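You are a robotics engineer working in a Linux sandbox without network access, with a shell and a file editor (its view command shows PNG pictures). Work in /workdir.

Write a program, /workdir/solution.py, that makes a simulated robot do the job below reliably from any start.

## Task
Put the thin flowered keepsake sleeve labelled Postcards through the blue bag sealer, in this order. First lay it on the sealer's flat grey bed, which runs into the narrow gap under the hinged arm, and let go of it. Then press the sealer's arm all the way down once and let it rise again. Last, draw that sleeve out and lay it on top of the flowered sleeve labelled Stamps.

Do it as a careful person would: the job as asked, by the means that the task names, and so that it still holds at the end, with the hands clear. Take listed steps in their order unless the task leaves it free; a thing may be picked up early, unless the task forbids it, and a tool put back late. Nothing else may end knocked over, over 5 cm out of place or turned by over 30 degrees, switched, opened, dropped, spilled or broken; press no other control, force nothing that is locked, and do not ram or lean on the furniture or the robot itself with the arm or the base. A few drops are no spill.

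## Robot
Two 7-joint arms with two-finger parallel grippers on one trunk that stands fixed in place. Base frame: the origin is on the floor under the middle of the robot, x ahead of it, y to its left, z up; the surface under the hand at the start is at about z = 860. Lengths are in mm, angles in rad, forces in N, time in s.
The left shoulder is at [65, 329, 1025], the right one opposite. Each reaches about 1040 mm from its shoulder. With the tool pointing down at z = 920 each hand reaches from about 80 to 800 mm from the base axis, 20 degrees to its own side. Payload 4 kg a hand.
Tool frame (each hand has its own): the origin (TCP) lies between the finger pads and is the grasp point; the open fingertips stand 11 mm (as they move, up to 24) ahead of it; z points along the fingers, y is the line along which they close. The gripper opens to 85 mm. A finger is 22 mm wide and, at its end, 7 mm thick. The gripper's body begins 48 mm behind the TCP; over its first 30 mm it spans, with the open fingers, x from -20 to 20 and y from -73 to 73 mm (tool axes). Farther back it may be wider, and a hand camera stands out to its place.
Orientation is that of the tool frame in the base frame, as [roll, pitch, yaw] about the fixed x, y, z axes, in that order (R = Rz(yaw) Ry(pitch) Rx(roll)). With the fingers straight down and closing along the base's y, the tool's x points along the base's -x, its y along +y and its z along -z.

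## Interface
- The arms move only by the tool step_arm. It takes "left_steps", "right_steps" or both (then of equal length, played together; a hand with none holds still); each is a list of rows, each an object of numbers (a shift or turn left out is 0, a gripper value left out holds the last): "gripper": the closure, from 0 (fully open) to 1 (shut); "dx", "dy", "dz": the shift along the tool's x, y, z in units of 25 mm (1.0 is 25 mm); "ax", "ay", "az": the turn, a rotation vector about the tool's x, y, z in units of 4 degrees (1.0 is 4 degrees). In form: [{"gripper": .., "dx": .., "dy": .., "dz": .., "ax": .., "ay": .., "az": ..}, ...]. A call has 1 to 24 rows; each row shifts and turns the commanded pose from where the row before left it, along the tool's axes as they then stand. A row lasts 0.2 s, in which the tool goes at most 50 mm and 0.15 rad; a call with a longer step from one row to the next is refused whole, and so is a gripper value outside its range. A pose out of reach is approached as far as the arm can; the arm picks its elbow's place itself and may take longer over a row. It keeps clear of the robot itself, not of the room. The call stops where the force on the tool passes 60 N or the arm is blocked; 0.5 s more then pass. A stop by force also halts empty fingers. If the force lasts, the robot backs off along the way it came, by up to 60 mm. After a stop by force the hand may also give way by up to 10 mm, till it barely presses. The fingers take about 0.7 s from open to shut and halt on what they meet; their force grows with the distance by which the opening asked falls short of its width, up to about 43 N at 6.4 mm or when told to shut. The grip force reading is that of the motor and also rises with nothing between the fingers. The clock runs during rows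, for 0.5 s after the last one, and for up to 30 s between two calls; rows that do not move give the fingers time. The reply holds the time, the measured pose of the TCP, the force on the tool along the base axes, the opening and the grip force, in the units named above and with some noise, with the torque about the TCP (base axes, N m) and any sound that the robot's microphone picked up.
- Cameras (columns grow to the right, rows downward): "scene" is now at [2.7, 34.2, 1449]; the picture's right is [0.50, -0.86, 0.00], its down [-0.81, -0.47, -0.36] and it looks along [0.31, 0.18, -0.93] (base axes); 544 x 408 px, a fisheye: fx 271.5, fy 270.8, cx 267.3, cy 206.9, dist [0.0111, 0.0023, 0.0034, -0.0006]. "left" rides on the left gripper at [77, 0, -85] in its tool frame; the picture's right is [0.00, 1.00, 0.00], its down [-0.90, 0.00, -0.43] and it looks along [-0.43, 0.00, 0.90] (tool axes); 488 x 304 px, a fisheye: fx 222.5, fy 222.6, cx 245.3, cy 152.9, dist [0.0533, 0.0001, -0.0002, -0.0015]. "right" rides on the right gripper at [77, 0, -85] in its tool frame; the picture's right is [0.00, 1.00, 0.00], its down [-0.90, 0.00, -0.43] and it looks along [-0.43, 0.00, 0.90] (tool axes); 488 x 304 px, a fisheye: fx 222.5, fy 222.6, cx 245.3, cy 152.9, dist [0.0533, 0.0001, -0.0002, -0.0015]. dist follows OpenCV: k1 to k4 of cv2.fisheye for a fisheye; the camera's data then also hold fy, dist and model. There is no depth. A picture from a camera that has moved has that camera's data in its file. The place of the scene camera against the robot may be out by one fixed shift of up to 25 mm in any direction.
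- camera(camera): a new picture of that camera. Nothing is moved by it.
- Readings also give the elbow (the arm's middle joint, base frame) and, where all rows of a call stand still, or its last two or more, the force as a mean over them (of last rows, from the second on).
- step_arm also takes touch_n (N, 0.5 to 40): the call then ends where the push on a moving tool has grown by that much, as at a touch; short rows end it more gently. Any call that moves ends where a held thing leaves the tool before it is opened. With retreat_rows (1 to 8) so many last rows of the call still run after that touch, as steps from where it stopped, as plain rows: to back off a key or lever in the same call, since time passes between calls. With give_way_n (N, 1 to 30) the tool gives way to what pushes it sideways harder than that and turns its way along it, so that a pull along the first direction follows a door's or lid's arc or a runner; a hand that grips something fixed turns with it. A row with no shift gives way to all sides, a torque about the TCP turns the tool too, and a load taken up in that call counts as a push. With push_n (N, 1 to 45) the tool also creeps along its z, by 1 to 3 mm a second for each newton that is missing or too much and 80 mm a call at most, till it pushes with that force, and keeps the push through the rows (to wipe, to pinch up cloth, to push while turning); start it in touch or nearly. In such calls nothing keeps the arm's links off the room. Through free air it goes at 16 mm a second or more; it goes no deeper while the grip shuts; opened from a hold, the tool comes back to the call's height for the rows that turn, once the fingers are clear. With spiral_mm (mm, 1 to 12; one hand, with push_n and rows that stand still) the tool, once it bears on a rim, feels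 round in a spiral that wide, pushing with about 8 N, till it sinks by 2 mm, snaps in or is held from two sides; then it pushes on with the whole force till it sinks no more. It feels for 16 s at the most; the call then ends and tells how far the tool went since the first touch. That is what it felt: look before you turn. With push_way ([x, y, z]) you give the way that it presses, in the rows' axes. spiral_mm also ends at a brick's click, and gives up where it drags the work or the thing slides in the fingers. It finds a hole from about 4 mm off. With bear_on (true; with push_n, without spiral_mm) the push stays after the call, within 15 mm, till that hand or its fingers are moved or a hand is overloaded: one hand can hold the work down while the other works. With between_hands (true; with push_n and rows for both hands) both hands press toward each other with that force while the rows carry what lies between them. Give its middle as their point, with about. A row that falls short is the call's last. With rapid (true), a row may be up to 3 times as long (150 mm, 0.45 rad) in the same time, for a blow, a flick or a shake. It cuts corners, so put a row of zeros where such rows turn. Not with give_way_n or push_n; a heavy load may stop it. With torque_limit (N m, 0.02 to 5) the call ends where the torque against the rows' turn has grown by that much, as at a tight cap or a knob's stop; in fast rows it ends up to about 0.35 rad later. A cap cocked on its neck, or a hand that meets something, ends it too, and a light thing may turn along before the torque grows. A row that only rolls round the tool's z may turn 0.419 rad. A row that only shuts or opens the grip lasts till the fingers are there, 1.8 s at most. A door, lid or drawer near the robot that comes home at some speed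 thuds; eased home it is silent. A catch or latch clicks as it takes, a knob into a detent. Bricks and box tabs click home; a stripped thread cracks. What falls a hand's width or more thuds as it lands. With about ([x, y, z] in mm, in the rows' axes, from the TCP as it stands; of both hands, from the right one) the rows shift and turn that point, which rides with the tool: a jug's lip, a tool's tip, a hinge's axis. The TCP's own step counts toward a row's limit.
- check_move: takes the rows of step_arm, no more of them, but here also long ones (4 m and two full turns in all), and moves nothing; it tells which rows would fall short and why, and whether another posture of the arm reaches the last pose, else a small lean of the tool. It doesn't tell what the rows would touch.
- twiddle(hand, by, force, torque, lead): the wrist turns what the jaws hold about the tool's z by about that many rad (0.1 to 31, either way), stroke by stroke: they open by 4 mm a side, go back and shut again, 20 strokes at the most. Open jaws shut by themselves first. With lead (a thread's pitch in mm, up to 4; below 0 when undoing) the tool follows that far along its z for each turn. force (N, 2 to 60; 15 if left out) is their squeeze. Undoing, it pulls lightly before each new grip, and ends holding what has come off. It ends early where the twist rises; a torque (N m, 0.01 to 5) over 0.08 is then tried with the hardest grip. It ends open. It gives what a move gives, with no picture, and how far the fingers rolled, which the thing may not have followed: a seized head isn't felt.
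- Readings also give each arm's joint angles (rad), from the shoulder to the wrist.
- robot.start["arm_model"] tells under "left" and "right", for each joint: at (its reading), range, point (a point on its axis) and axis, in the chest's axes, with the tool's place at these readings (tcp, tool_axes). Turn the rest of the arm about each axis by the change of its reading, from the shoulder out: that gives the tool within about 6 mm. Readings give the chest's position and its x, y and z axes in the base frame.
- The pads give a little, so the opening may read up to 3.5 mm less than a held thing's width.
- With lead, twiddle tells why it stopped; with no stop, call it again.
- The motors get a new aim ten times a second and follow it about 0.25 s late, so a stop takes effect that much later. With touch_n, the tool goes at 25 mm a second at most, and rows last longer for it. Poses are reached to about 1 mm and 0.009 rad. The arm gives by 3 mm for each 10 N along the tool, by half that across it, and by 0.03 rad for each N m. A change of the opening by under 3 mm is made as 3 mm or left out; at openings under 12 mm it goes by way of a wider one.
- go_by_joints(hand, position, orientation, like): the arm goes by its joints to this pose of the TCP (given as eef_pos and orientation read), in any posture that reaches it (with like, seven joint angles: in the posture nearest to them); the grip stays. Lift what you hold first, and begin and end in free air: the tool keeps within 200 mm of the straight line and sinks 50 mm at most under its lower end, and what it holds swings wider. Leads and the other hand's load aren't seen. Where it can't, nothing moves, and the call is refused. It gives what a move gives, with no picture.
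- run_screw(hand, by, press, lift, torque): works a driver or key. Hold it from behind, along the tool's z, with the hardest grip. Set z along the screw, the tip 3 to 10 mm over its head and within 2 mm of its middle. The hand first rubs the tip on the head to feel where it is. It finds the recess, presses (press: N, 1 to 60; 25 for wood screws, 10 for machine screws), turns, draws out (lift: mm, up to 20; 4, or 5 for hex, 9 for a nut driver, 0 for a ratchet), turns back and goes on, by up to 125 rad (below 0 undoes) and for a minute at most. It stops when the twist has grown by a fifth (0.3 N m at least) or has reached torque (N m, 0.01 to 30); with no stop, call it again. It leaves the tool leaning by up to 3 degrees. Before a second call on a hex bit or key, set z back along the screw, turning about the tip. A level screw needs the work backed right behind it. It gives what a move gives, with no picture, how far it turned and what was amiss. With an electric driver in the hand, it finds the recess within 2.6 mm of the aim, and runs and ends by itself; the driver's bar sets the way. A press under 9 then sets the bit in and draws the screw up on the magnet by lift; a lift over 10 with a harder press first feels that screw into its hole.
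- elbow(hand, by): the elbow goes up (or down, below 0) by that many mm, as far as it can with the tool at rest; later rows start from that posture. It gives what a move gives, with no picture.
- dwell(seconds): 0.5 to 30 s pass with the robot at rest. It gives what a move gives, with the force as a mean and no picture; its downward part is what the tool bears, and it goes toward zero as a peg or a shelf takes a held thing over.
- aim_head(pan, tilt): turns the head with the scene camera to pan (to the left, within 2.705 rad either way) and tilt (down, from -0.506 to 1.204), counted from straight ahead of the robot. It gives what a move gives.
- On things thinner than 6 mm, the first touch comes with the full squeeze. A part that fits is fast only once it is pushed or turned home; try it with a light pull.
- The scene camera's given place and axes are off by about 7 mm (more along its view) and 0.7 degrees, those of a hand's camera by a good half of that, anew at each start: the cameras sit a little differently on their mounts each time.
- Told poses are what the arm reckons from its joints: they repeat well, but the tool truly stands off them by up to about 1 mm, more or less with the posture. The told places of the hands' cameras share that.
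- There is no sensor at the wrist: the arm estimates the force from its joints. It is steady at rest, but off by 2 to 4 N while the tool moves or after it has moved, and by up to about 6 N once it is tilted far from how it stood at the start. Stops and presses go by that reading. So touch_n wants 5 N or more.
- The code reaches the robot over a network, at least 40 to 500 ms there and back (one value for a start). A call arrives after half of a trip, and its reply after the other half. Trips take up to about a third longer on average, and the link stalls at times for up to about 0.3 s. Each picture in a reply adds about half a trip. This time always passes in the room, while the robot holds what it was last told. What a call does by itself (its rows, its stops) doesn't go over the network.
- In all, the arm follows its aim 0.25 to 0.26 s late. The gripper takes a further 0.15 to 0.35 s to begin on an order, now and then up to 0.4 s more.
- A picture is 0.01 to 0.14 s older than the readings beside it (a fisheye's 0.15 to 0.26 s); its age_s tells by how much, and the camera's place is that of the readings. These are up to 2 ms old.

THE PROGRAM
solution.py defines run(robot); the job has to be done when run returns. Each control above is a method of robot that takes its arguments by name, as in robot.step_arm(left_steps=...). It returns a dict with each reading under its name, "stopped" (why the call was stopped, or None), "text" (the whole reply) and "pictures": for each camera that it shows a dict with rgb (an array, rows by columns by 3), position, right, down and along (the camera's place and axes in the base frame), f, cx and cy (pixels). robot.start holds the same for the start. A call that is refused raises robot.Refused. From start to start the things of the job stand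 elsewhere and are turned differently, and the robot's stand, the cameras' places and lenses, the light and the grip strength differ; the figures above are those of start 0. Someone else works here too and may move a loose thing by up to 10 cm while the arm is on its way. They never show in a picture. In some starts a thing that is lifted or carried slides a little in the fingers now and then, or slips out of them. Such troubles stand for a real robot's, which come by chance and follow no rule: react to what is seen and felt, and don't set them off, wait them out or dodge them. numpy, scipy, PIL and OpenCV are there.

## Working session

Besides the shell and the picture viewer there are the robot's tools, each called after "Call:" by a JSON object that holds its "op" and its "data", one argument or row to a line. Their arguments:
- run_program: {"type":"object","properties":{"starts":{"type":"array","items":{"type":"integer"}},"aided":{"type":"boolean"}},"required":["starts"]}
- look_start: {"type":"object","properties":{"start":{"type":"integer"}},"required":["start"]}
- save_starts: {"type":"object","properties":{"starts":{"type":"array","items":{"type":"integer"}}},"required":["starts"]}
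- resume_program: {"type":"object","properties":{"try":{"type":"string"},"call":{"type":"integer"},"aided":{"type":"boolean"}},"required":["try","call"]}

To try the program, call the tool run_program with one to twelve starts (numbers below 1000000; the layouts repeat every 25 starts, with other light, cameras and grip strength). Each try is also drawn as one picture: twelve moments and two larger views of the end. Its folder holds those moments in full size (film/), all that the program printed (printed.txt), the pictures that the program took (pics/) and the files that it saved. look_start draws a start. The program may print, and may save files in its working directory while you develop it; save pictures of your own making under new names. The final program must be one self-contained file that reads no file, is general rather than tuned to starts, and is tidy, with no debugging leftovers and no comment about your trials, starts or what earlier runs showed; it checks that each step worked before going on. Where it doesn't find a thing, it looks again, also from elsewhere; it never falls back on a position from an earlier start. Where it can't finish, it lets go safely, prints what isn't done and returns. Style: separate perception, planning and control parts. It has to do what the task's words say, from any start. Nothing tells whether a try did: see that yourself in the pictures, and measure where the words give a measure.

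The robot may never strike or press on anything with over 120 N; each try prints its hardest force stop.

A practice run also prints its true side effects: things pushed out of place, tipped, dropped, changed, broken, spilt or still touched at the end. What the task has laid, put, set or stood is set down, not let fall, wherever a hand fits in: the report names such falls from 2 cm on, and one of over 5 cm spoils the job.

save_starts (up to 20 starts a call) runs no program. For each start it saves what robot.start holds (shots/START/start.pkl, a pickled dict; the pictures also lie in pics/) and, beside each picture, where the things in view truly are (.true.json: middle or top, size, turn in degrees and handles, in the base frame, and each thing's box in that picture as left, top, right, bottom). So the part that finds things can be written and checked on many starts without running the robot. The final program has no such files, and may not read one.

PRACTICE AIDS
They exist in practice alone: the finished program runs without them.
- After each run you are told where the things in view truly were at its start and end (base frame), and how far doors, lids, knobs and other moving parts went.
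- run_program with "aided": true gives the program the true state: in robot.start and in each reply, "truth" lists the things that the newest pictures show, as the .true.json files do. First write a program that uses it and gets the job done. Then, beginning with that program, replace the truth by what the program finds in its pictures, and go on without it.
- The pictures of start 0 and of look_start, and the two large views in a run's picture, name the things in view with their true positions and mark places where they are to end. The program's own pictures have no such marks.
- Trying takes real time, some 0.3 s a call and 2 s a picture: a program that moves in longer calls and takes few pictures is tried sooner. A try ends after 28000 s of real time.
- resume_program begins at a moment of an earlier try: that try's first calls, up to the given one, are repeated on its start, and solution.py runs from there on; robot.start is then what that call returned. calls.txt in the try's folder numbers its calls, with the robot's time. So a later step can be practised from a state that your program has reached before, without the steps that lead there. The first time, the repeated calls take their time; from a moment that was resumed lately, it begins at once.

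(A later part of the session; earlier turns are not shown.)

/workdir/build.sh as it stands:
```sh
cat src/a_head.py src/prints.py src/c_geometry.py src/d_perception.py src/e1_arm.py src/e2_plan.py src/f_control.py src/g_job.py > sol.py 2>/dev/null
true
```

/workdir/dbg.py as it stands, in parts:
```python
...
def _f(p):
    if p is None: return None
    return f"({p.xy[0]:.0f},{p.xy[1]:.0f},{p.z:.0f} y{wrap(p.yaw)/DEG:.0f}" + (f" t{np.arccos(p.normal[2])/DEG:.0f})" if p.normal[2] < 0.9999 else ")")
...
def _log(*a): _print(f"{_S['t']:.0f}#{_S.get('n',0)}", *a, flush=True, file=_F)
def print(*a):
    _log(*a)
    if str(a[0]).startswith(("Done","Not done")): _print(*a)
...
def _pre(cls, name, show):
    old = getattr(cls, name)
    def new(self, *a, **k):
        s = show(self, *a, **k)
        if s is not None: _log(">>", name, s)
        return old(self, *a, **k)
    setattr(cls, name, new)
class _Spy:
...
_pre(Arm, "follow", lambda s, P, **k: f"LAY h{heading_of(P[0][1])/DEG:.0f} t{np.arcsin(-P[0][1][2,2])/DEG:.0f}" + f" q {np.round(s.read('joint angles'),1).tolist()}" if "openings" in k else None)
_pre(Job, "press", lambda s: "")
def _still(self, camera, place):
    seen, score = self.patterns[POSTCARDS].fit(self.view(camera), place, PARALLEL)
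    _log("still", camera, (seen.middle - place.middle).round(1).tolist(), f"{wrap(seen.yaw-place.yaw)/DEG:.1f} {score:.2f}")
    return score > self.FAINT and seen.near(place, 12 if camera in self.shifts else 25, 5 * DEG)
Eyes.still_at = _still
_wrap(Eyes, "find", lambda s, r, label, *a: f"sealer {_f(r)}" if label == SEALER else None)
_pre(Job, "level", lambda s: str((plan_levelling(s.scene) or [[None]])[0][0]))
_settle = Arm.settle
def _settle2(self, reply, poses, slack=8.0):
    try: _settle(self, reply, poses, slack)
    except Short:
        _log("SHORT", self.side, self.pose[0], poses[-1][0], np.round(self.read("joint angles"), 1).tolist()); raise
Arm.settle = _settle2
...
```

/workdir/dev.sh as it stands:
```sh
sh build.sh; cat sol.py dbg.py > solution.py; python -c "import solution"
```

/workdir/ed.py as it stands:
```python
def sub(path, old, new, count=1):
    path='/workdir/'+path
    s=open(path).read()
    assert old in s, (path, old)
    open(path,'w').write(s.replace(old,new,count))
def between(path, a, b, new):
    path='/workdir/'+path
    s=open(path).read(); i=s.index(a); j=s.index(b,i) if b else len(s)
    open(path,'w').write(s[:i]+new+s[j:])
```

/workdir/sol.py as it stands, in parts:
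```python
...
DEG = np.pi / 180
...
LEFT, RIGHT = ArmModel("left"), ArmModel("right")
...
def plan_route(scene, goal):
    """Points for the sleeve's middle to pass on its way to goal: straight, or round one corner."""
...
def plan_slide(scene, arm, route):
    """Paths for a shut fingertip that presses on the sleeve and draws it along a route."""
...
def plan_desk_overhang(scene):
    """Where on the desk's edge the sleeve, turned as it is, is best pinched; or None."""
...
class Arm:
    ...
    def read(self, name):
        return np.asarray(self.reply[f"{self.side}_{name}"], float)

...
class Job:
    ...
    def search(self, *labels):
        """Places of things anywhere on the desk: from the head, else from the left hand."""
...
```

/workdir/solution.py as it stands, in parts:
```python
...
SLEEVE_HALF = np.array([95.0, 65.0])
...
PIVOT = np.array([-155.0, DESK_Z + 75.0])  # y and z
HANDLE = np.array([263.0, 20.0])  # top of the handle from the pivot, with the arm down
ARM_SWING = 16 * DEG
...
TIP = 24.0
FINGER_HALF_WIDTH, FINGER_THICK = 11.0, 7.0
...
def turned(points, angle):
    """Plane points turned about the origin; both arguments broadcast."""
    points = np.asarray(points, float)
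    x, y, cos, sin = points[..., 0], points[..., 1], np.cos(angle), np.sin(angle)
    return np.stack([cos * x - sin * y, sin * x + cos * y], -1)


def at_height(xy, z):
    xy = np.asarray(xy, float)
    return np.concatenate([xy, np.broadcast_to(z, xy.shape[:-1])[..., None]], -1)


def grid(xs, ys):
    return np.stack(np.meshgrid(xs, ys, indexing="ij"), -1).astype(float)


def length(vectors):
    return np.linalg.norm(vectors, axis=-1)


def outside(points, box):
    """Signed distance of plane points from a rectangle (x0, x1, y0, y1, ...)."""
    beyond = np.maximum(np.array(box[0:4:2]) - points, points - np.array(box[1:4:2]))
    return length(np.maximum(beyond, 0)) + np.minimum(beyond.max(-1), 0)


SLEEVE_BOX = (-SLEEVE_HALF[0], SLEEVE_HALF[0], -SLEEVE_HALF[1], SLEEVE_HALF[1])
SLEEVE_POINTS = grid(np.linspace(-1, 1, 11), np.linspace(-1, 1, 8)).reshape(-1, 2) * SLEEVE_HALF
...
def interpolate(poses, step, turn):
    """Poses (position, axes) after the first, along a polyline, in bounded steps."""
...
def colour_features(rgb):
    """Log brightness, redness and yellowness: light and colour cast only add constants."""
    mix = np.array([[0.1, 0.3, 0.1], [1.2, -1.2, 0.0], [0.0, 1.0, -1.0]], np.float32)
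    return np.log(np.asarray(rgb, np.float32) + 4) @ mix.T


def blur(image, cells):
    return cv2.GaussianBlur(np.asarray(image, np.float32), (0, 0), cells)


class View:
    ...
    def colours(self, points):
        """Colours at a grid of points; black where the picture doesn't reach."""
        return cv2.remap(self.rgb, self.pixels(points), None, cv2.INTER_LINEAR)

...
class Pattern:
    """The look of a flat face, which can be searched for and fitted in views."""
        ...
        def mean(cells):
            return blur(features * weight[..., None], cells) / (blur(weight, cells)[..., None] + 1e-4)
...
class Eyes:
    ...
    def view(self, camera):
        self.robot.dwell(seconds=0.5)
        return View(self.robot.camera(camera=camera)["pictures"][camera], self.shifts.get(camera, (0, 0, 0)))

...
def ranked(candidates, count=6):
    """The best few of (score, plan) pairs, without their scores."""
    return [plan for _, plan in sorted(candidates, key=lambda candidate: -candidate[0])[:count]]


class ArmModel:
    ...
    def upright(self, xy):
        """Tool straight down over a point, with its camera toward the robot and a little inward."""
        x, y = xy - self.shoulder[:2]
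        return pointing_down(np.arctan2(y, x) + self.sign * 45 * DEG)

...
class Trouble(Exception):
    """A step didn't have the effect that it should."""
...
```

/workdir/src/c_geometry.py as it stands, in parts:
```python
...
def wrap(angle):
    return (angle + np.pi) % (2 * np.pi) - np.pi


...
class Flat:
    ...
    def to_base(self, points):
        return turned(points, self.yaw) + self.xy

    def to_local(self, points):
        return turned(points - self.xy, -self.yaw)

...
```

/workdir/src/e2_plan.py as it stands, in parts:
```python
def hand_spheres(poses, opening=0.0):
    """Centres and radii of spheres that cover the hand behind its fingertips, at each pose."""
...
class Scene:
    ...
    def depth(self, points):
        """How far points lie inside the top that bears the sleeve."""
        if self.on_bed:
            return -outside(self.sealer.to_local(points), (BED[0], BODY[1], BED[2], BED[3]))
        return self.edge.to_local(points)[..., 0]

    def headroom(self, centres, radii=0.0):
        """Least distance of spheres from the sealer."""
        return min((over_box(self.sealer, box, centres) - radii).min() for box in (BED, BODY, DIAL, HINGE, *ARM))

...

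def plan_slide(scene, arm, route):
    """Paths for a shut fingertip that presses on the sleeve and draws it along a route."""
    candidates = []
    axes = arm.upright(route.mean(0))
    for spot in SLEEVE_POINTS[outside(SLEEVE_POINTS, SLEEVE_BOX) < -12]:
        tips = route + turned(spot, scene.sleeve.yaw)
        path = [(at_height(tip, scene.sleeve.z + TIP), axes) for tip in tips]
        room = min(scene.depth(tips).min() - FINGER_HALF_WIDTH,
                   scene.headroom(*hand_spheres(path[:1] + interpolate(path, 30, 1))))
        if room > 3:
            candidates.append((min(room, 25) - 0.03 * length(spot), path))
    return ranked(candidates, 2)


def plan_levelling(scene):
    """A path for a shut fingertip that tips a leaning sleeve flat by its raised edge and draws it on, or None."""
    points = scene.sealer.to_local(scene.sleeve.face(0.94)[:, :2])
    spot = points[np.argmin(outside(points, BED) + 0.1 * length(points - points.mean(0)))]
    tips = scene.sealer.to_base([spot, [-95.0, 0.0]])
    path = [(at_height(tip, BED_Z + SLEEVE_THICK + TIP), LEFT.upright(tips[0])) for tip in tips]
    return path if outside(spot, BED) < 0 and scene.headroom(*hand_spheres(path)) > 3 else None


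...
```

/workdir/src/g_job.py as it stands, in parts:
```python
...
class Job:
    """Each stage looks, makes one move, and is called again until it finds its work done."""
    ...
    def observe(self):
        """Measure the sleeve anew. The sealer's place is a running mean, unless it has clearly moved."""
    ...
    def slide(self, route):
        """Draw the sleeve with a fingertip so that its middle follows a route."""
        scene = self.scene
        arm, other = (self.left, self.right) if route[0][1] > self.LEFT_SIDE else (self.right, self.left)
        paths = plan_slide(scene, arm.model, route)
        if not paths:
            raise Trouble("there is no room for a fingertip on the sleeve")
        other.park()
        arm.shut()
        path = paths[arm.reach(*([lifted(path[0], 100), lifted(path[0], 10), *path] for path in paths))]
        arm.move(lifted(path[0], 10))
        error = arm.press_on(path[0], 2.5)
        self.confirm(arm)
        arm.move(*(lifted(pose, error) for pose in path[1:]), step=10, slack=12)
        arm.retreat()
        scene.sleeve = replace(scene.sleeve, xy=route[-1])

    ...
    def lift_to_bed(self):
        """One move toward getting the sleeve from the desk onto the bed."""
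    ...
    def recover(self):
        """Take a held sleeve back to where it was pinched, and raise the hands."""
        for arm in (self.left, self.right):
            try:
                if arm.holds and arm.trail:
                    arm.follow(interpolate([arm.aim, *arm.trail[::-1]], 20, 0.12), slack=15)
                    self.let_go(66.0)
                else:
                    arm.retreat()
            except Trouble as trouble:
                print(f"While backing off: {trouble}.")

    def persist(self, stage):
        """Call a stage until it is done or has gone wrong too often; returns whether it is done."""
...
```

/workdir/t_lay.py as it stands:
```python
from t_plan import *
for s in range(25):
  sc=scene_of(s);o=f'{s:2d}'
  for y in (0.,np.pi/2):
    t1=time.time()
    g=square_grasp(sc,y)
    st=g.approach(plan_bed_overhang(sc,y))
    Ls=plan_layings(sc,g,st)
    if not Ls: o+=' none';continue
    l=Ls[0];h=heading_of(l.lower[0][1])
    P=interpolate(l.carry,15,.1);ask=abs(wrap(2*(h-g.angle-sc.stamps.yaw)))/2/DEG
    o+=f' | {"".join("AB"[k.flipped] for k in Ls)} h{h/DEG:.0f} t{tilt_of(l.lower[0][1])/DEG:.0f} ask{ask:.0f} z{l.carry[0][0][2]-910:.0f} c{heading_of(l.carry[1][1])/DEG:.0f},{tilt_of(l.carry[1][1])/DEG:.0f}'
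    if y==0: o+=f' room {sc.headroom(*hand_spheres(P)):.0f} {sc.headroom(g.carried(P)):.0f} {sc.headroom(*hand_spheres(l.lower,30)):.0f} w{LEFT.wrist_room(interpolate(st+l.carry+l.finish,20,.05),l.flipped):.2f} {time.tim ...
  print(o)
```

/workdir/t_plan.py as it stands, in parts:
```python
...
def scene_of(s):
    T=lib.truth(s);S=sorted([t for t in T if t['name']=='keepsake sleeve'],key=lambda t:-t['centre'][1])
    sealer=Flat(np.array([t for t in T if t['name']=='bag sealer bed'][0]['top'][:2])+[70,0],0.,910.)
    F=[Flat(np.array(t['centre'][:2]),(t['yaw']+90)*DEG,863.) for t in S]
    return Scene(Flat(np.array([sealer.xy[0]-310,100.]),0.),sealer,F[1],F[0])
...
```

View /workdir/runs/038_start65/film.png

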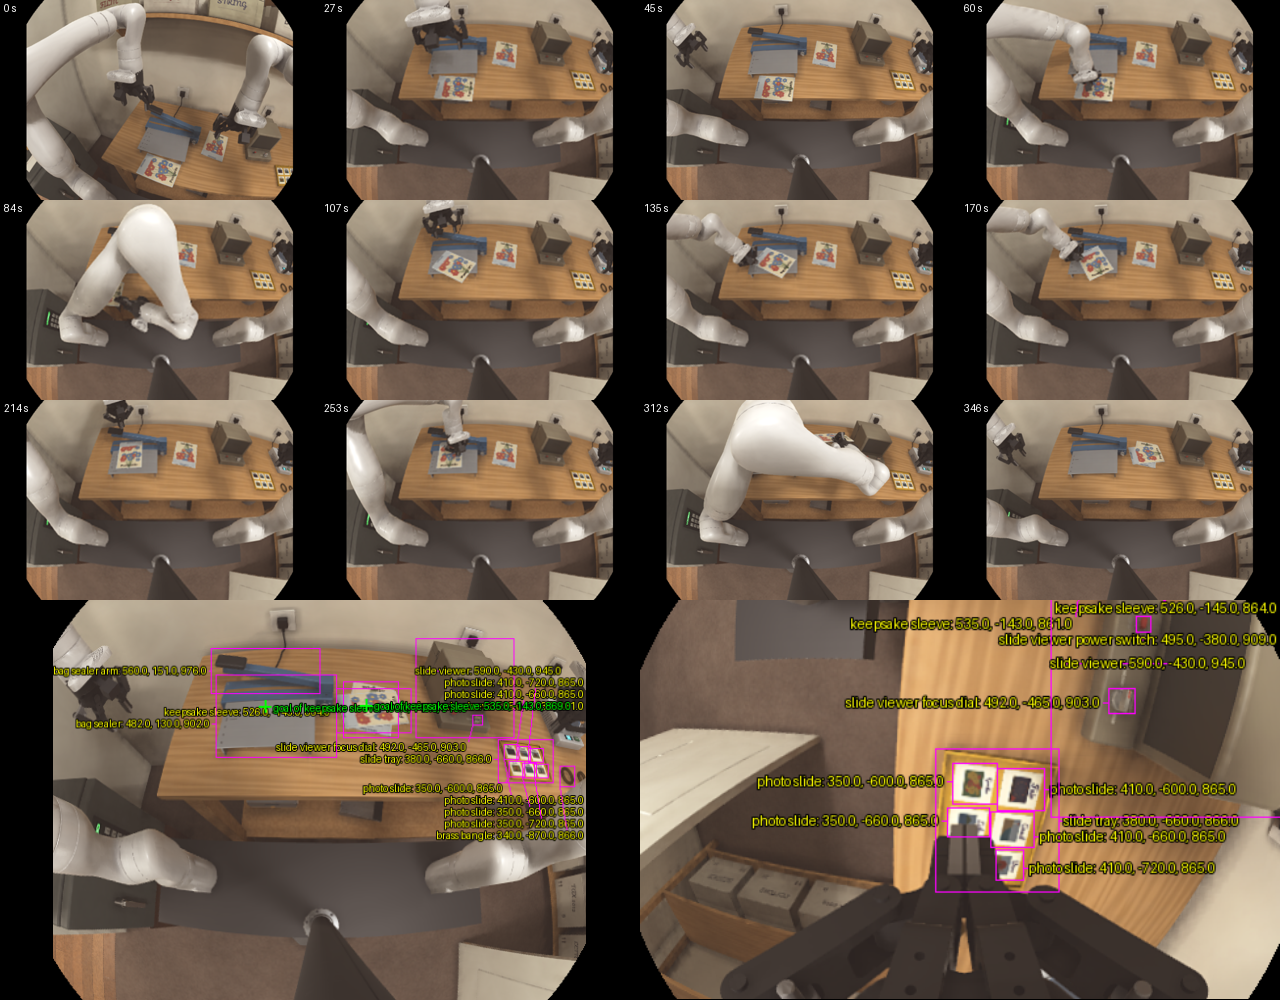

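```bash
cd /workdir && sed -i 's/for y in (0.,np.pi\/2):/for y in (0.,):/' t_lay.py && python t_lay.py | cut -c1-110; ls runs/038_start52/pics | wc -l; cat lib.py | head -30
```

```text
 0 | AAA h-95 t24 ask24 z70 c-90,18 room 29 34 34 w0.43 0.6s
 1 | AAA h-100 t42 ask18 z90 c-90,18 room 26 33 18 w0.44 0.5s
 2 | AAA h-85 t42 ask6 z70 c-90,18 room 26 29 43 w0.33 0.6s
 3 | AAA h-105 t42 ask1 z70 c-90,18 room 26 29 45 w0.57 0.6s
 4 | AAA h-120 t24 ask20 z70 c-90,18 room 29 34 35 w0.68 0.7s
 5 | BBB h5 t24 ask18 z70 c-90,18 room 26 29 87 w0.32 0.5s
 6 | BBB h5 t24 ask6 z70 c-90,18 room 26 29 107 w0.34 0.5s
 7 | AAA h-95 t24 ask30 z70 c-90,18 room 29 34 38 w0.33 0.6s
 8 | AAA h-90 t42 ask5 z70 c-90,18 room 26 29 30 w0.39 0.5s
 9 | AAA h-100 t33 ask36 z70 c-100,18 room 29 34 44 w0.37 0.5s
10 | BBB h-45 t33 ask27 z70 c-90,18 room 29 34 232 w0.27 0.5s
11 | AAB h-95 t24 ask59 z70 c-90,18 room 29 34 45 w0.33 0.9s
12 | AAA h-110 t42 ask2 z70 c-90,18 room 26 29 37 w0.67 0.5s
13 | BBB h-10 t24 ask4 z90 c-90,24 room 26 31 63 w0.31 0.4s
14 | ABB h-85 t42 ask26 z70 c-90,18 room 26 29 28 w0.37 0.8s
15 | BBB h10 t24 ask68 z115 c-90,18 room 27 31 93 w0.34 0.4s
16 | AAA h-120 t33 ask34 z70 c-90,18 room 29 34 36 w0.73 0.8s
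17 | BBA h-25 t42 ask20 z145 c-90,18 room 44 34 167 w0.19 0.7s
18 | AAA h-100 t42 ask61 z70 c-100,18 room 29 34 31 w0.37 0.6s
19 | BBB h-25 t24 ask18 z70 c-90,18 room 26 29 67 w0.26 0.5s
20 | AAA h-95 t42 ask1 z70 c-90,18 room 26 29 33 w0.52 0.5s
21 | BBB h-5 t24 ask1 z70 c-90,18 room 26 29 106 w0.32 0.5s
22 | AAA h-120 t33 ask49 z70 c-105,18 room 27 34 54 w0.68 0.8s
23 | AAA h-120 t33 ask44 z70 c-105,18 room 29 34 30 w0.65 0.9s
24 | BBB h10 t24 ask18 z70 c-90,24 room 26 29 125 w0.31 0.4s
80
import numpy as np, cv2, pickle, json
from scipy.spatial.transform import Rotation as Rot
def project(pic,P):
    P=np.asarray(P,float)-pic['position']
    x,y,z=P@pic['right'],P@pic['down'],P@pic['along']
    r=np.hypot(x,y)+1e-9; th=np.arctan2(r,z); k=pic['dist']; t2=th*th
    d=th*(1+t2*(k[0]+t2*(k[1]+t2*(k[2]+t2*k[3]))))
    return np.stack([pic['cx']+pic['f']*d*x/r,pic['cy']+pic['fy']*d*y/r],-1)
def ray(pic,uv):
    uv=np.asarray(uv,float)
    x=(uv[...,0]-pic['cx'])/pic['f'];y=(uv[...,1]-pic['cy'])/pic['fy']
    d=np.hypot(x,y)+1e-12;th=d.copy();k=pic['dist']
    for _ in range(20):
        t2=th*th; th=d/(1+t2*(k[0]+t2*(k[1]+t2*(k[2]+t2*k[3]))))
    s=np.sin(th)/d
    return (x*s)[...,None]*np.array(pic['right'])+(y*s)[...,None]*np.array(pic['down'])+np.cos(th)[...,None]*np.array(pic['along'])
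def hit(pic,uv,z):
    r=ray(pic,uv);p=np.array(pic['position'])
    return p+r*((z-p[2])/r[...,2])[...,None]
def ortho(pic,z,x0,x1,y0,y1,s=1.0):
    xs=np.arange(x1,x0,-s);ys=np.arange(y1,y0,-s)
    X,Y=np.meshgrid(xs,ys,indexing='ij')
    uv=project(pic,np.stack([X,Y,np.full_like(X,z)],-1).astype(float)).astype(np.float32)
    return cv2.remap(pic['rgb'],uv[...,0],uv[...,1],cv2.INTER_CUBIC)
def grid(im,x0,x1,y0,y1,s,step=50):
    im=im.copy()
    for x in range(int(np.ceil(x0/step))*step,x1,step):
        r=int(round((x1-x)/s)); im[min(r,im.shape[0]-1),::4]=(0,255,0); cv2.putText(im,str(x),(2,r-2),0,0.4,(255,255,0))
    for y in range(int(np.ceil(y0/step))*step,y1,step):
        c=int(round((y1-y)/s)); im[::4,min(c,im.shape[1]-1)]=(0,255,0); cv2.putText(im,str(y),(c+2,12),0,0.4,(255,255,0))
```

```bash
cd /workdir && python - <<'E'
import glob,re
for f in sorted(glob.glob('runs/*/log.txt')):
    L=open(f).read().splitlines();last=None;prev=None
    for i,l in enumerate(L):
        m=re.search(r'observe \((-?\d+),(-?\d+),(\d+) y(-?\d+).*sealer \((\d+),(\d+)',l)
        if m:
            v=list(map(int,m.groups()))
            if last and prev and abs(v[0]-last[0])+abs(v[1]-last[1])>20 and v[2]==last[2]:
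                print(f[5:-8],'z',v[2],'from',(last[0]-v[4]+200,last[1]-v[5]),'to',(v[0]-v[4]+200,v[1]-v[5]),'d',round(((v[0]-last[0])**2+(v[1]-last[1])**2)**.5),'dyaw',v[3]-last[3],prev[:40])
            last=v;prev=None
        elif 'Trouble' in l: prev=l.split(':',1)[1]
E
ls runs | wc -l; ls runs/*/log.txt | wc -l
```

```text
023_start21 z 913 from (71, 7) to (121, -15) d 55 dyaw 2  the sleeve isn't where it was.
023_start3 z 913 from (70, 2) to (139, 13) d 70 dyaw 0  the sleeve isn't where it was.
025_start30 z 913 from (50, 63) to (119, 30) d 76 dyaw -1  the sleeve isn't where it was.
025_start31 z 913 from (48, 104) to (43, 81) d 24 dyaw 0  the left arm fell short of its aim.
025_start34 z 913 from (38, 36) to (102, 14) d 68 dyaw 6  the sleeve isn't where it was.
025_start35 z 913 from (72, 2) to (117, -23) d 51 dyaw -2  the sleeve isn't where it was.
025_start35 z 913 from (50, 102) to (46, 79) d 23 dyaw 1  the left arm fell short of its aim.
025_start35 z 913 from (51, 101) to (52, 77) d 24 dyaw 1  the left arm fell short of its aim.
025_start35 z 913 from (49, 102) to (52, 74) d 28 dyaw 2  the left arm fell short of its aim.
025_start37 z 913 from (35, 6) to (105, 16) d 71 dyaw 3  the sleeve isn't where it was.
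027_start30 z 913 from (126, 23) to (112, -53) d 77 dyaw -1  the sleeve isn't where it was.
027_start32 z 913 from (73, 1) to (113, -19) d 45 dyaw -1  the sleeve isn't where it was.
027_start33 z 913 from (46, 66) to (94, -12) d 92 dyaw 1  the sleeve isn't where it was.
027_start38 z 863 from (-84, 12) to (-38, -5) d 49 dyaw 0  the fingers closed on nothing.
029_start0 z 913 from (126, 24) to (110, -53) d 79 dyaw 0  the sleeve isn't where it was.
029_start12 z 863 from (-85, 14) to (-48, 2) d 39 dyaw -1  the fingers closed on nothing.
029_start2 z 913 from (47, 64) to (86, 4) d 72 dyaw 3  the sleeve isn't where it was.
029_start3 z 913 from (45, 64) to (126, 23) d 91 dyaw 2  the sleeve isn't where it was.
029_start3 z 913 from (51, 105) to (30, -5) d 112 dyaw -2  forced drop.
034_start54 z 913 from (41, 29) to (95, 4) d 60 dyaw 1  the sleeve isn't where it was.
034_start65 z 913 from (74, 4) to (107, 48) d 55 dyaw -3  the sleeve isn't where it was.
034_start70 z 913 from (47, 32) to (116, 9) d 73 dyaw 1  the sleeve isn't where it was.
038_start53 z 913 from (45, 64) to (80, -10) d 82 dyaw 9  the sleeve isn't where it was.
98
75
```

```bash
cd /workdir && cat > t_under.py <<'E'
from t_plan import *
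for s in (0,1,9,15):
  for dv in (0,25):
    o=f'{s} v{dv}:'
    for u in (-30,-15,0,15,25,35,45):
        sc=scene_of(s);sc.sleeve=replace(sc.sleeve,xy=sc.sealer.to_base([-200+u,dv]))
        pl=plan_desk_overhang(sc)
        if pl is None: o+=f' {u}:noplace';continue
        r=plan_route(sc,pl.xy);P=plan_slide(sc,LEFT,r)
        o+=f' {u}:'+('--' if not P else str(sc.sealer.to_local(P[0][0][0][:2])+[200,0]))+f'c{sc.sealer.to_local(r[1])+[200,0]}'*(u==0)
    print(o,f'yaw {wrap(sc.sleeve.yaw)/DEG:.0f}')
E
python t_under.py
```

```text
0 v0: -30:[-39.  -0.] -15:[-24.  -0.] 0:--c[-59.   0.] 15:-- 25:-- 35:-- 45:-- yaw 91
0 v25: -30:[-39.  25.] -15:[-24.  25.] 0:--c[-84. -25.] 15:-- 25:-- 35:-- 45:-- yaw 91
1 v0: -30:[-39.   0.] -15:[-24.   0.] 0:--c[-80.   0.] 15:-- 25:-- 35:-- 45:-- yaw -90
1 v25: -30:[-39.  25.] -15:[-24.  25.] 0:--c[-80. -25.] 15:-- 25:-- 35:-- 45:-- yaw -90
9 v0: -30:[-23.  76.] -15:[-22. -57.] 0:--c[-59.   0.] 15:-- 25:-- 35:-- 45:-- yaw -88
9 v25: -30:[-23. 101.] -15:[-22. -51.] 0:--c[-84. -25.] 15:-- 25:-- 35:-- 45:-- yaw -88
15 v0: -30:[-33.  77.] -15:[-24.   1.] 0:--c[-84.   0.] 15:-- 25:-- 35:-- 45:-- yaw 85
15 v25: -30:[-33. 102.] -15:[-24.  26.] 0:--c[-84. -25.] 15:-- 25:-- 35:-- 45:-- yaw 85
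```

```bash
cd /workdir && python - <<'E'
from ed import *
between('src/e2_plan.py','def plan_slide(scene, arm, route):','def plan_levelling','''def plan_slide(scene, arm, route):
    """Paths for a shut fingertip that presses on the sleeve and draws it along a route; by its rim only if need be."""
    candidates = []
    axes = arm.upright(route.mean(0))
    for inner, rim in ((True, 0), (False, 9)):
        for spot in SLEEVE_POINTS[(outside(SLEEVE_POINTS, SLEEVE_BOX) < -1) == inner] * (1 - rim / SLEEVE_HALF):
            tips = route + turned(spot, scene.sleeve.yaw)
            path = [(at_height(tip, scene.sleeve.z + TIP), axes) for tip in tips]
            room = min(scene.depth(tips).min() - FINGER_HALF_WIDTH,
                       scene.headroom(*hand_spheres(path[:1] + interpolate(path, 30, 1))))
            if room > 3:
                candidates.append((min(room, 25) - 0.03 * length(spot) - 30 * (not inner), path))
    return ranked(candidates, 2)


''')
E
python - <<'E'
import sys; sys.path.insert(0,'/workdir')
from ed import *
between('src/e2_plan.py','def plan_slide(scene, arm, route):','def plan_levelling','''def plan_slide(scene, arm, route):
    """Paths for a shut fingertip that presses on the sleeve and draws it along a route; by its rim only if need be."""
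    candidates = []
    axes = arm.upright(route.mean(0))
    for spot in np.clip(SLEEVE_POINTS, 9 - SLEEVE_HALF, SLEEVE_HALF - 9):
        tips = route + turned(spot, scene.sleeve.yaw)
        path = [(at_height(tip, scene.sleeve.z + TIP), axes) for tip in tips]
        room = min(scene.depth(tips).min() - FINGER_HALF_WIDTH,
                   scene.headroom(*hand_spheres(path[:1] + interpolate(path, 30, 1))))
        if room > 3:
            on_rim = outside(spot, SLEEVE_BOX) > -12
            candidates.append((min(room, 25) - 0.03 * length(spot) - 30 * on_rim, path))
    return ranked(candidates, 2)


''')
sub('src/g_job.py','''        """Draw the sleeve with a fingertip so that its middle follows a route."""
''','''        """Draw the sleeve with a fingertip so that its middle follows a route, or as much of it as there is room."""
''')
sub('src/g_job.py','''        paths = plan_slide(scene, arm.model, route)
        if not paths:
            raise Trouble("there is no room for a fingertip on the sleeve")
''','''        for part in (route, route[:2], np.array([route[0], route[:2].mean(0)])):
            paths = plan_slide(scene, arm.model, part)
            if paths:
                break
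        else:
            raise Trouble("there is no room for a fingertip on the sleeve")
''')
sub('src/g_job.py','''replace(scene.sleeve, xy=route[-1])''','''replace(scene.sleeve, xy=part[-1])''')
sub('src/g_job.py','''            except Trouble as trouble:
                print(f"While''','''            except (Trouble, self.robot.Refused) as trouble:
                print(f"While''')
sub('src/g_job.py','''            except Trouble as trouble:
                print(f"Trouble''','''            except (Trouble, self.robot.Refused) as trouble:
                print(f"Trouble''')
sub('dbg.py','''_pre(Job, "press", lambda s: "")''','''_pre(Job, "press", lambda s: "")
_pfind = Pattern.find
def _pfind2(self, view, planes, radius, *a, **k):
    r = _pfind(self, view, planes, radius, *a, **k)
    if len(planes) == 2 and r[1] < 0.7: _log("  postcards score", _f(r[0]), round(float(r[1]), 2))
    return r
Pattern.find = _pfind2
def handle_unchanged(views, sealer):
    top = PIVOT + turned(HANDLE, ARM_SWING)
    points = at_height(sealer.to_base(grid(np.arange(-50, 50, 2.0), top[0] + np.arange(-90, 70, 2.0))), top[1])
    before, after = (colour_features(blur(view.colours(points), 2)) for view in views)
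    r = cv2.matchTemplate(before, after, cv2.TM_CCOEFF_NORMED).item(); _log("handle", round(r, 3))
    return r > 0.75''')
E
cat > under.py <<'E'

def run(robot):
    job = Job(_Spy(robot)); job.persist(job.survey); sc = job.scene
    old = sc.sleeve
    u = {95: 15, 195: 32, 145: 25}[int(round((sc.sealer.xy[1] - 45) / 50)) * 50 + 45]
    for goal in (-55, -20, u):
        job.observe(); job.slide(np.array([sc.sleeve.xy, sc.sealer.to_base([-200 + goal, 0])]))
    _log("PUSHED", u); sc.sleeve = old
    def stage():
        job.observe()
        if sc.on_bed: return True
        job.lift_to_bed()
    print("Done" if job.persist(stage) else "Not done")
E
sh dev.sh; cat under.py >> solution.py; awk 'length>120{print FILENAME":"FNR": "length}' src/*.py
sed -i 's/r=plan_route(sc,pl.xy);P=plan_slide(sc,LEFT,r)/r=plan_route(sc,pl.xy);P=plan_slide(sc,LEFT,r) or plan_slide(sc,LEFT,r[:2]) or plan_slide(sc,LEFT,np.array([r[0],r[:2].mean(0)]))/' t_under.py; python t_under.py
```

```text
0 v0: -30:[-39.  -0.] -15:[-24.  -0.] 0:[-28.  19.]c[-59.   0.] 15:[-32.  37.] 25:[-22.  37.] 35:[-22.  37.] 45:-- yaw 91
0 v25: -30:[-39.  25.] -15:[-24.  25.] 0:[-46. -14.]c[-84. -25.] 15:[-32.  62.] 25:[-22.  62.] 35:[-22.  62.] 45:-- yaw 91
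1 v0: -30:[-39.   0.] -15:[-24.   0.] 0:[-28.   0.]c[-80.   0.] 15:[-31.   0.] 25:[-21.   0.] 35:[-21.   0.] 45:-- yaw -90
1 v25: -30:[-39.  25.] -15:[-24.  25.] 0:[-28.  25.]c[-80. -25.] 15:[-31.  25.] 25:[-21.  25.] 35:[-21.  25.] 45:-- yaw -90
9 v0: -30:[-23.  76.] -15:[-22. -57.] 0:[-28.  -1.]c[-59.   0.] 15:[-34.  74.] 25:[-24.  74.] 35:[-24.  84.] 45:-- yaw -88
9 v25: -30:[-23. 101.] -15:[-22. -51.] 0:[-30. 100.]c[-84. -25.] 15:[-33.  61.] 25:[-24.  99.] 35:[-24. 109.] 45:-- yaw -88
15 v0: -30:[-33.  77.] -15:[-24.   1.] 0:[-34. -73.]c[-84.   0.] 15:[-33. -15.] 25:[-28. -72.] 35:[-28. -81.] 45:-- yaw 85
15 v25: -30:[-33. 102.] -15:[-24.  26.] 0:[-34. -48.]c[-84. -25.] 15:[-33.  10.] 25:[-28. -47.] 35:[-28. -56.] 45:-- yaw 85
```

```bash
cd /workdir; ls; cat under.py; echo ------; cat dbg.py; echo -----; cat dev.sh build.sh lg.sh; wc -l src/*.py
```

```text
base.py
build.sh
dbg.py
dev.sh
drop.py
e1.py
ed.py
keep
kin.py
last.sh
lg.sh
lib.py
log.txt
mk.py
mk2.py
mont.py
pics
reach.py
runs
shots
sol.py
solution.py
src
start0
summ.py
t_c.py
t_close.py
t_fit.py
t_lay.py
t_mask.py
t_plan.py
t_post.py
t_seal.py
t_tab.py
t_under.py
t_win.py
t_wr.py
tp.py
under.py
v
x1.py
x2.py
x3.py
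x4.py
x5.py
x6.py
x_lay.py
x_map.py
xb.sh

def run(robot):
    job = Job(_Spy(robot)); job.persist(job.survey); sc = job.scene
    old = sc.sleeve
    u = {95: 15, 195: 32, 145: 25}[int(round((sc.sealer.xy[1] - 45) / 50)) * 50 + 45]
    for goal in (-55, -20, u):
        job.observe(); job.slide(np.array([sc.sleeve.xy, sc.sealer.to_base([-200 + goal, 0])]))
    _log("PUSHED", u); sc.sleeve = old
    def stage():
        job.observe()
        if sc.on_bed: return True
        job.lift_to_bed()
    print("Done" if job.persist(stage) else "Not done")
------


# ---- debugging harness ----
import time as _time
np.set_printoptions(precision=0, suppress=True, linewidth=200)
_S = {"t": 0, "truth": {}, "last": None}
def _f(p):
    if p is None: return None
    return f"({p.xy[0]:.0f},{p.xy[1]:.0f},{p.z:.0f} y{wrap(p.yaw)/DEG:.0f}" + (f" t{np.arccos(p.normal[2])/DEG:.0f})" if p.normal[2] < 0.9999 else ")")
_F = open("log.txt", "w")
_print = print
def _log(*a): _print(f"{_S['t']:.0f}#{_S.get('n',0)}", *a, flush=True, file=_F)
def print(*a):
    _log(*a)
    if str(a[0]).startswith(("Done","Not done")): _print(*a)
def _wrap(cls, name, show):
    old = getattr(cls, name)
    def new(self, *a, **k):
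        r = old(self, *a, **k)
        s = show(self, r, *a, **k)
        if s: _log(name, s)
        return r
    setattr(cls, name, new)
def _pre(cls, name, show):
    old = getattr(cls, name)
    def new(self, *a, **k):
        s = show(self, *a, **k)
        if s is not None: _log(">>", name, s)
        return old(self, *a, **k)
    setattr(cls, name, new)
class _Spy:
    def __init__(self, robot): self._r = robot; self.start = robot.start; self.Refused = robot.Refused
    def __getattr__(self, n):
        f = getattr(self._r, n)
        def call(**k):
            _S["n"] = _S.get("n", 0) + 1
            try: d = f(**k)
            except self.Refused as e:
                _log("REFUSED", n, str(e)[:110]); raise
            _S["t"] = d.get("time_s", _S["t"])
            if n == "check_move":
                for s in ("left", "right"):
                    if d.get(s + " hand would fall short"): _log("  short", s, d[s + " hand would fall short"].replace(" (1 is at the shoulder)", "").split("; another")[0][-75:])
            elif d.get("stopped") and "as was asked" not in d["stopped"]: _log("STOPPED", d["stopped"][:160], d["left_eef_pos"], d["left_wrist_force"])
            if n == "go_by_joints": _log("  swing", np.round(d[k["hand"] + "_joint angles"], 1).tolist())
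            for s in ("left", "right"):
                if n == "step_arm" and d[s + "_elbow"][2] < 1130: _log("LOW ELBOW", s, d[s + "_elbow"], np.round(d[s + "_joint angles"], 1).tolist())
            _S["d"] = d if "left_eef_pos" in d else _S.get("d")
            if d.get("heard"): _log("HEARD", d["heard"])
            if n == "camera" and d.get("truth"):
                T = sorted(f"{t['name'][:6]}({t['centre'][0]:.0f},{t['centre'][1]:.0f},{t['centre'][2]:.0f} y{(t['yaw']+270)%360-180:.0f} t{t['tilt']:.0f})" for t in d["truth"] if t["name"] in ("keepsake sleeve", "bag sealer"))
                new = [t for t in T if t not in _S["truth"]]
                for t in new: _S["truth"][t] = 1
                if new: _log("    TRUE", *new)
            return d
        return call
_wrap(Job, "observe", lambda s, r: f"{_f(s.scene.sleeve)} sealer {_f(s.scene.sealer)}")
_wrap(Job, "measure_sealer", lambda s, r, *a: _f(r))
_wrap(Job, "measure_edge", lambda s, r, *a: f"{_f(r)} {r.yaw/DEG:.1f}")
_wrap(Job, "search", lambda s, r, *a: f"{a} {[_f(p) for p in r]}")
_wrap(Eyes, "calibrate_scene", lambda s, r, *a: str(s.shifts))
_wrap(Eyes, "in_hand", lambda s, r, v, e: f"{_f(r)} expected {_f(e)}")
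_wrap(Eyes, "find", lambda s, r, label, *a: f"stamps {_f(r)}" if label == STAMPS else None)
_wrap(Job, "stamps_moved", lambda s, r, *a: f"{r} {_f(s.scene.stamps)}")
_wrap(Job, "pinch", lambda s, r, *a: f"w {s.left.read('gripper_width')} q {np.round(s.left.read('joint angles'),1).tolist()}")
_wrap(Job, "press", lambda s, r, *a: f"ok {s.before_press is not None}")
_pre(Job, "slide", lambda s, g: g[-1])
_pre(Job, "turn", lambda s, a: round(a / DEG))
_pre(Job, "carry_to_bed", lambda s, g: f"{g.spot} h{wrap(g.angle+s.scene.sleeve.yaw)/DEG:.0f}")
_pre(Job, "carry_to_stamps", lambda s: "")
_pre(Arm, "follow", lambda s, P, **k: f"LAY h{heading_of(P[0][1])/DEG:.0f} t{np.arcsin(-P[0][1][2,2])/DEG:.0f}" + f" q {np.round(s.read('joint angles'),1).tolist()}" if "openings" in k else None)
_pre(Job, "press", lambda s: "")
_pfind = Pattern.find
def _pfind2(self, view, planes, radius, *a, **k):
    r = _pfind(self, view, planes, radius, *a, **k)
    if len(planes) == 2 and r[1] < 0.7: _log("  postcards score", _f(r[0]), round(float(r[1]), 2))
    return r
Pattern.find = _pfind2
def handle_unchanged(views, sealer):
    top = PIVOT + turned(HANDLE, ARM_SWING)
    points = at_height(sealer.to_base(grid(np.arange(-50, 50, 2.0), top[0] + np.arange(-90, 70, 2.0))), top[1])
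    before, after = (colour_features(blur(view.colours(points), 2)) for view in views)
    r = cv2.matchTemplate(before, after, cv2.TM_CCOEFF_NORMED).item(); _log("handle", round(r, 3))
    return r > 0.75
def _still(self, camera, place):
    seen, score = self.patterns[POSTCARDS].fit(self.view(camera), place, PARALLEL)
    _log("still", camera, (seen.middle - place.middle).round(1).tolist(), f"{wrap(seen.yaw-place.yaw)/DEG:.1f} {score:.2f}")
    return score > self.FAINT and seen.near(place, 12 if camera in self.shifts else 25, 5 * DEG)
Eyes.still_at = _still
_wrap(Eyes, "find", lambda s, r, label, *a: f"sealer {_f(r)}" if label == SEALER else None)
_pre(Job, "level", lambda s: str((plan_levelling(s.scene) or [[None]])[0][0]))
_settle = Arm.settle
def _settle2(self, reply, poses, slack=8.0):
    try: _settle(self, reply, poses, slack)
    except Short:
        _log("SHORT", self.side, self.pose[0], poses[-1][0], np.round(self.read("joint angles"), 1).tolist()); raise
Arm.settle = _settle2
_run = run
def run(robot):
    _run(_Spy(robot)); _log("end")
-----
sh build.sh; cat sol.py dbg.py > solution.py; python -c "import solution"
cat src/a_head.py src/prints.py src/c_geometry.py src/d_perception.py src/e1_arm.py src/e2_plan.py src/f_control.py src/g_job.py > sol.py 2>/dev/null
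true
# usage: lg.sh RUNPREFIX [grep pattern] [width] [max lines]
for d in runs/$1*; do echo "== $d"; cat $d/log.txt | grep -E "${2:-.}" | awk '{k=$2 $3 $4; if(k==p){n++} else {if(n)print "   (x" n " more)"; n=0; print; p=k}} END{if(n)print "   (x" n " more)"}' | cut -c1-${3:-130} | head -${4:-14}; done
   56 src/a_head.py
  118 src/c_geometry.py
  262 src/d_perception.py
   94 src/e1_arm.py
  396 src/e2_plan.py
  188 src/f_control.py
  385 src/g_job.py
   70 src/prints.py
 1569 total
```

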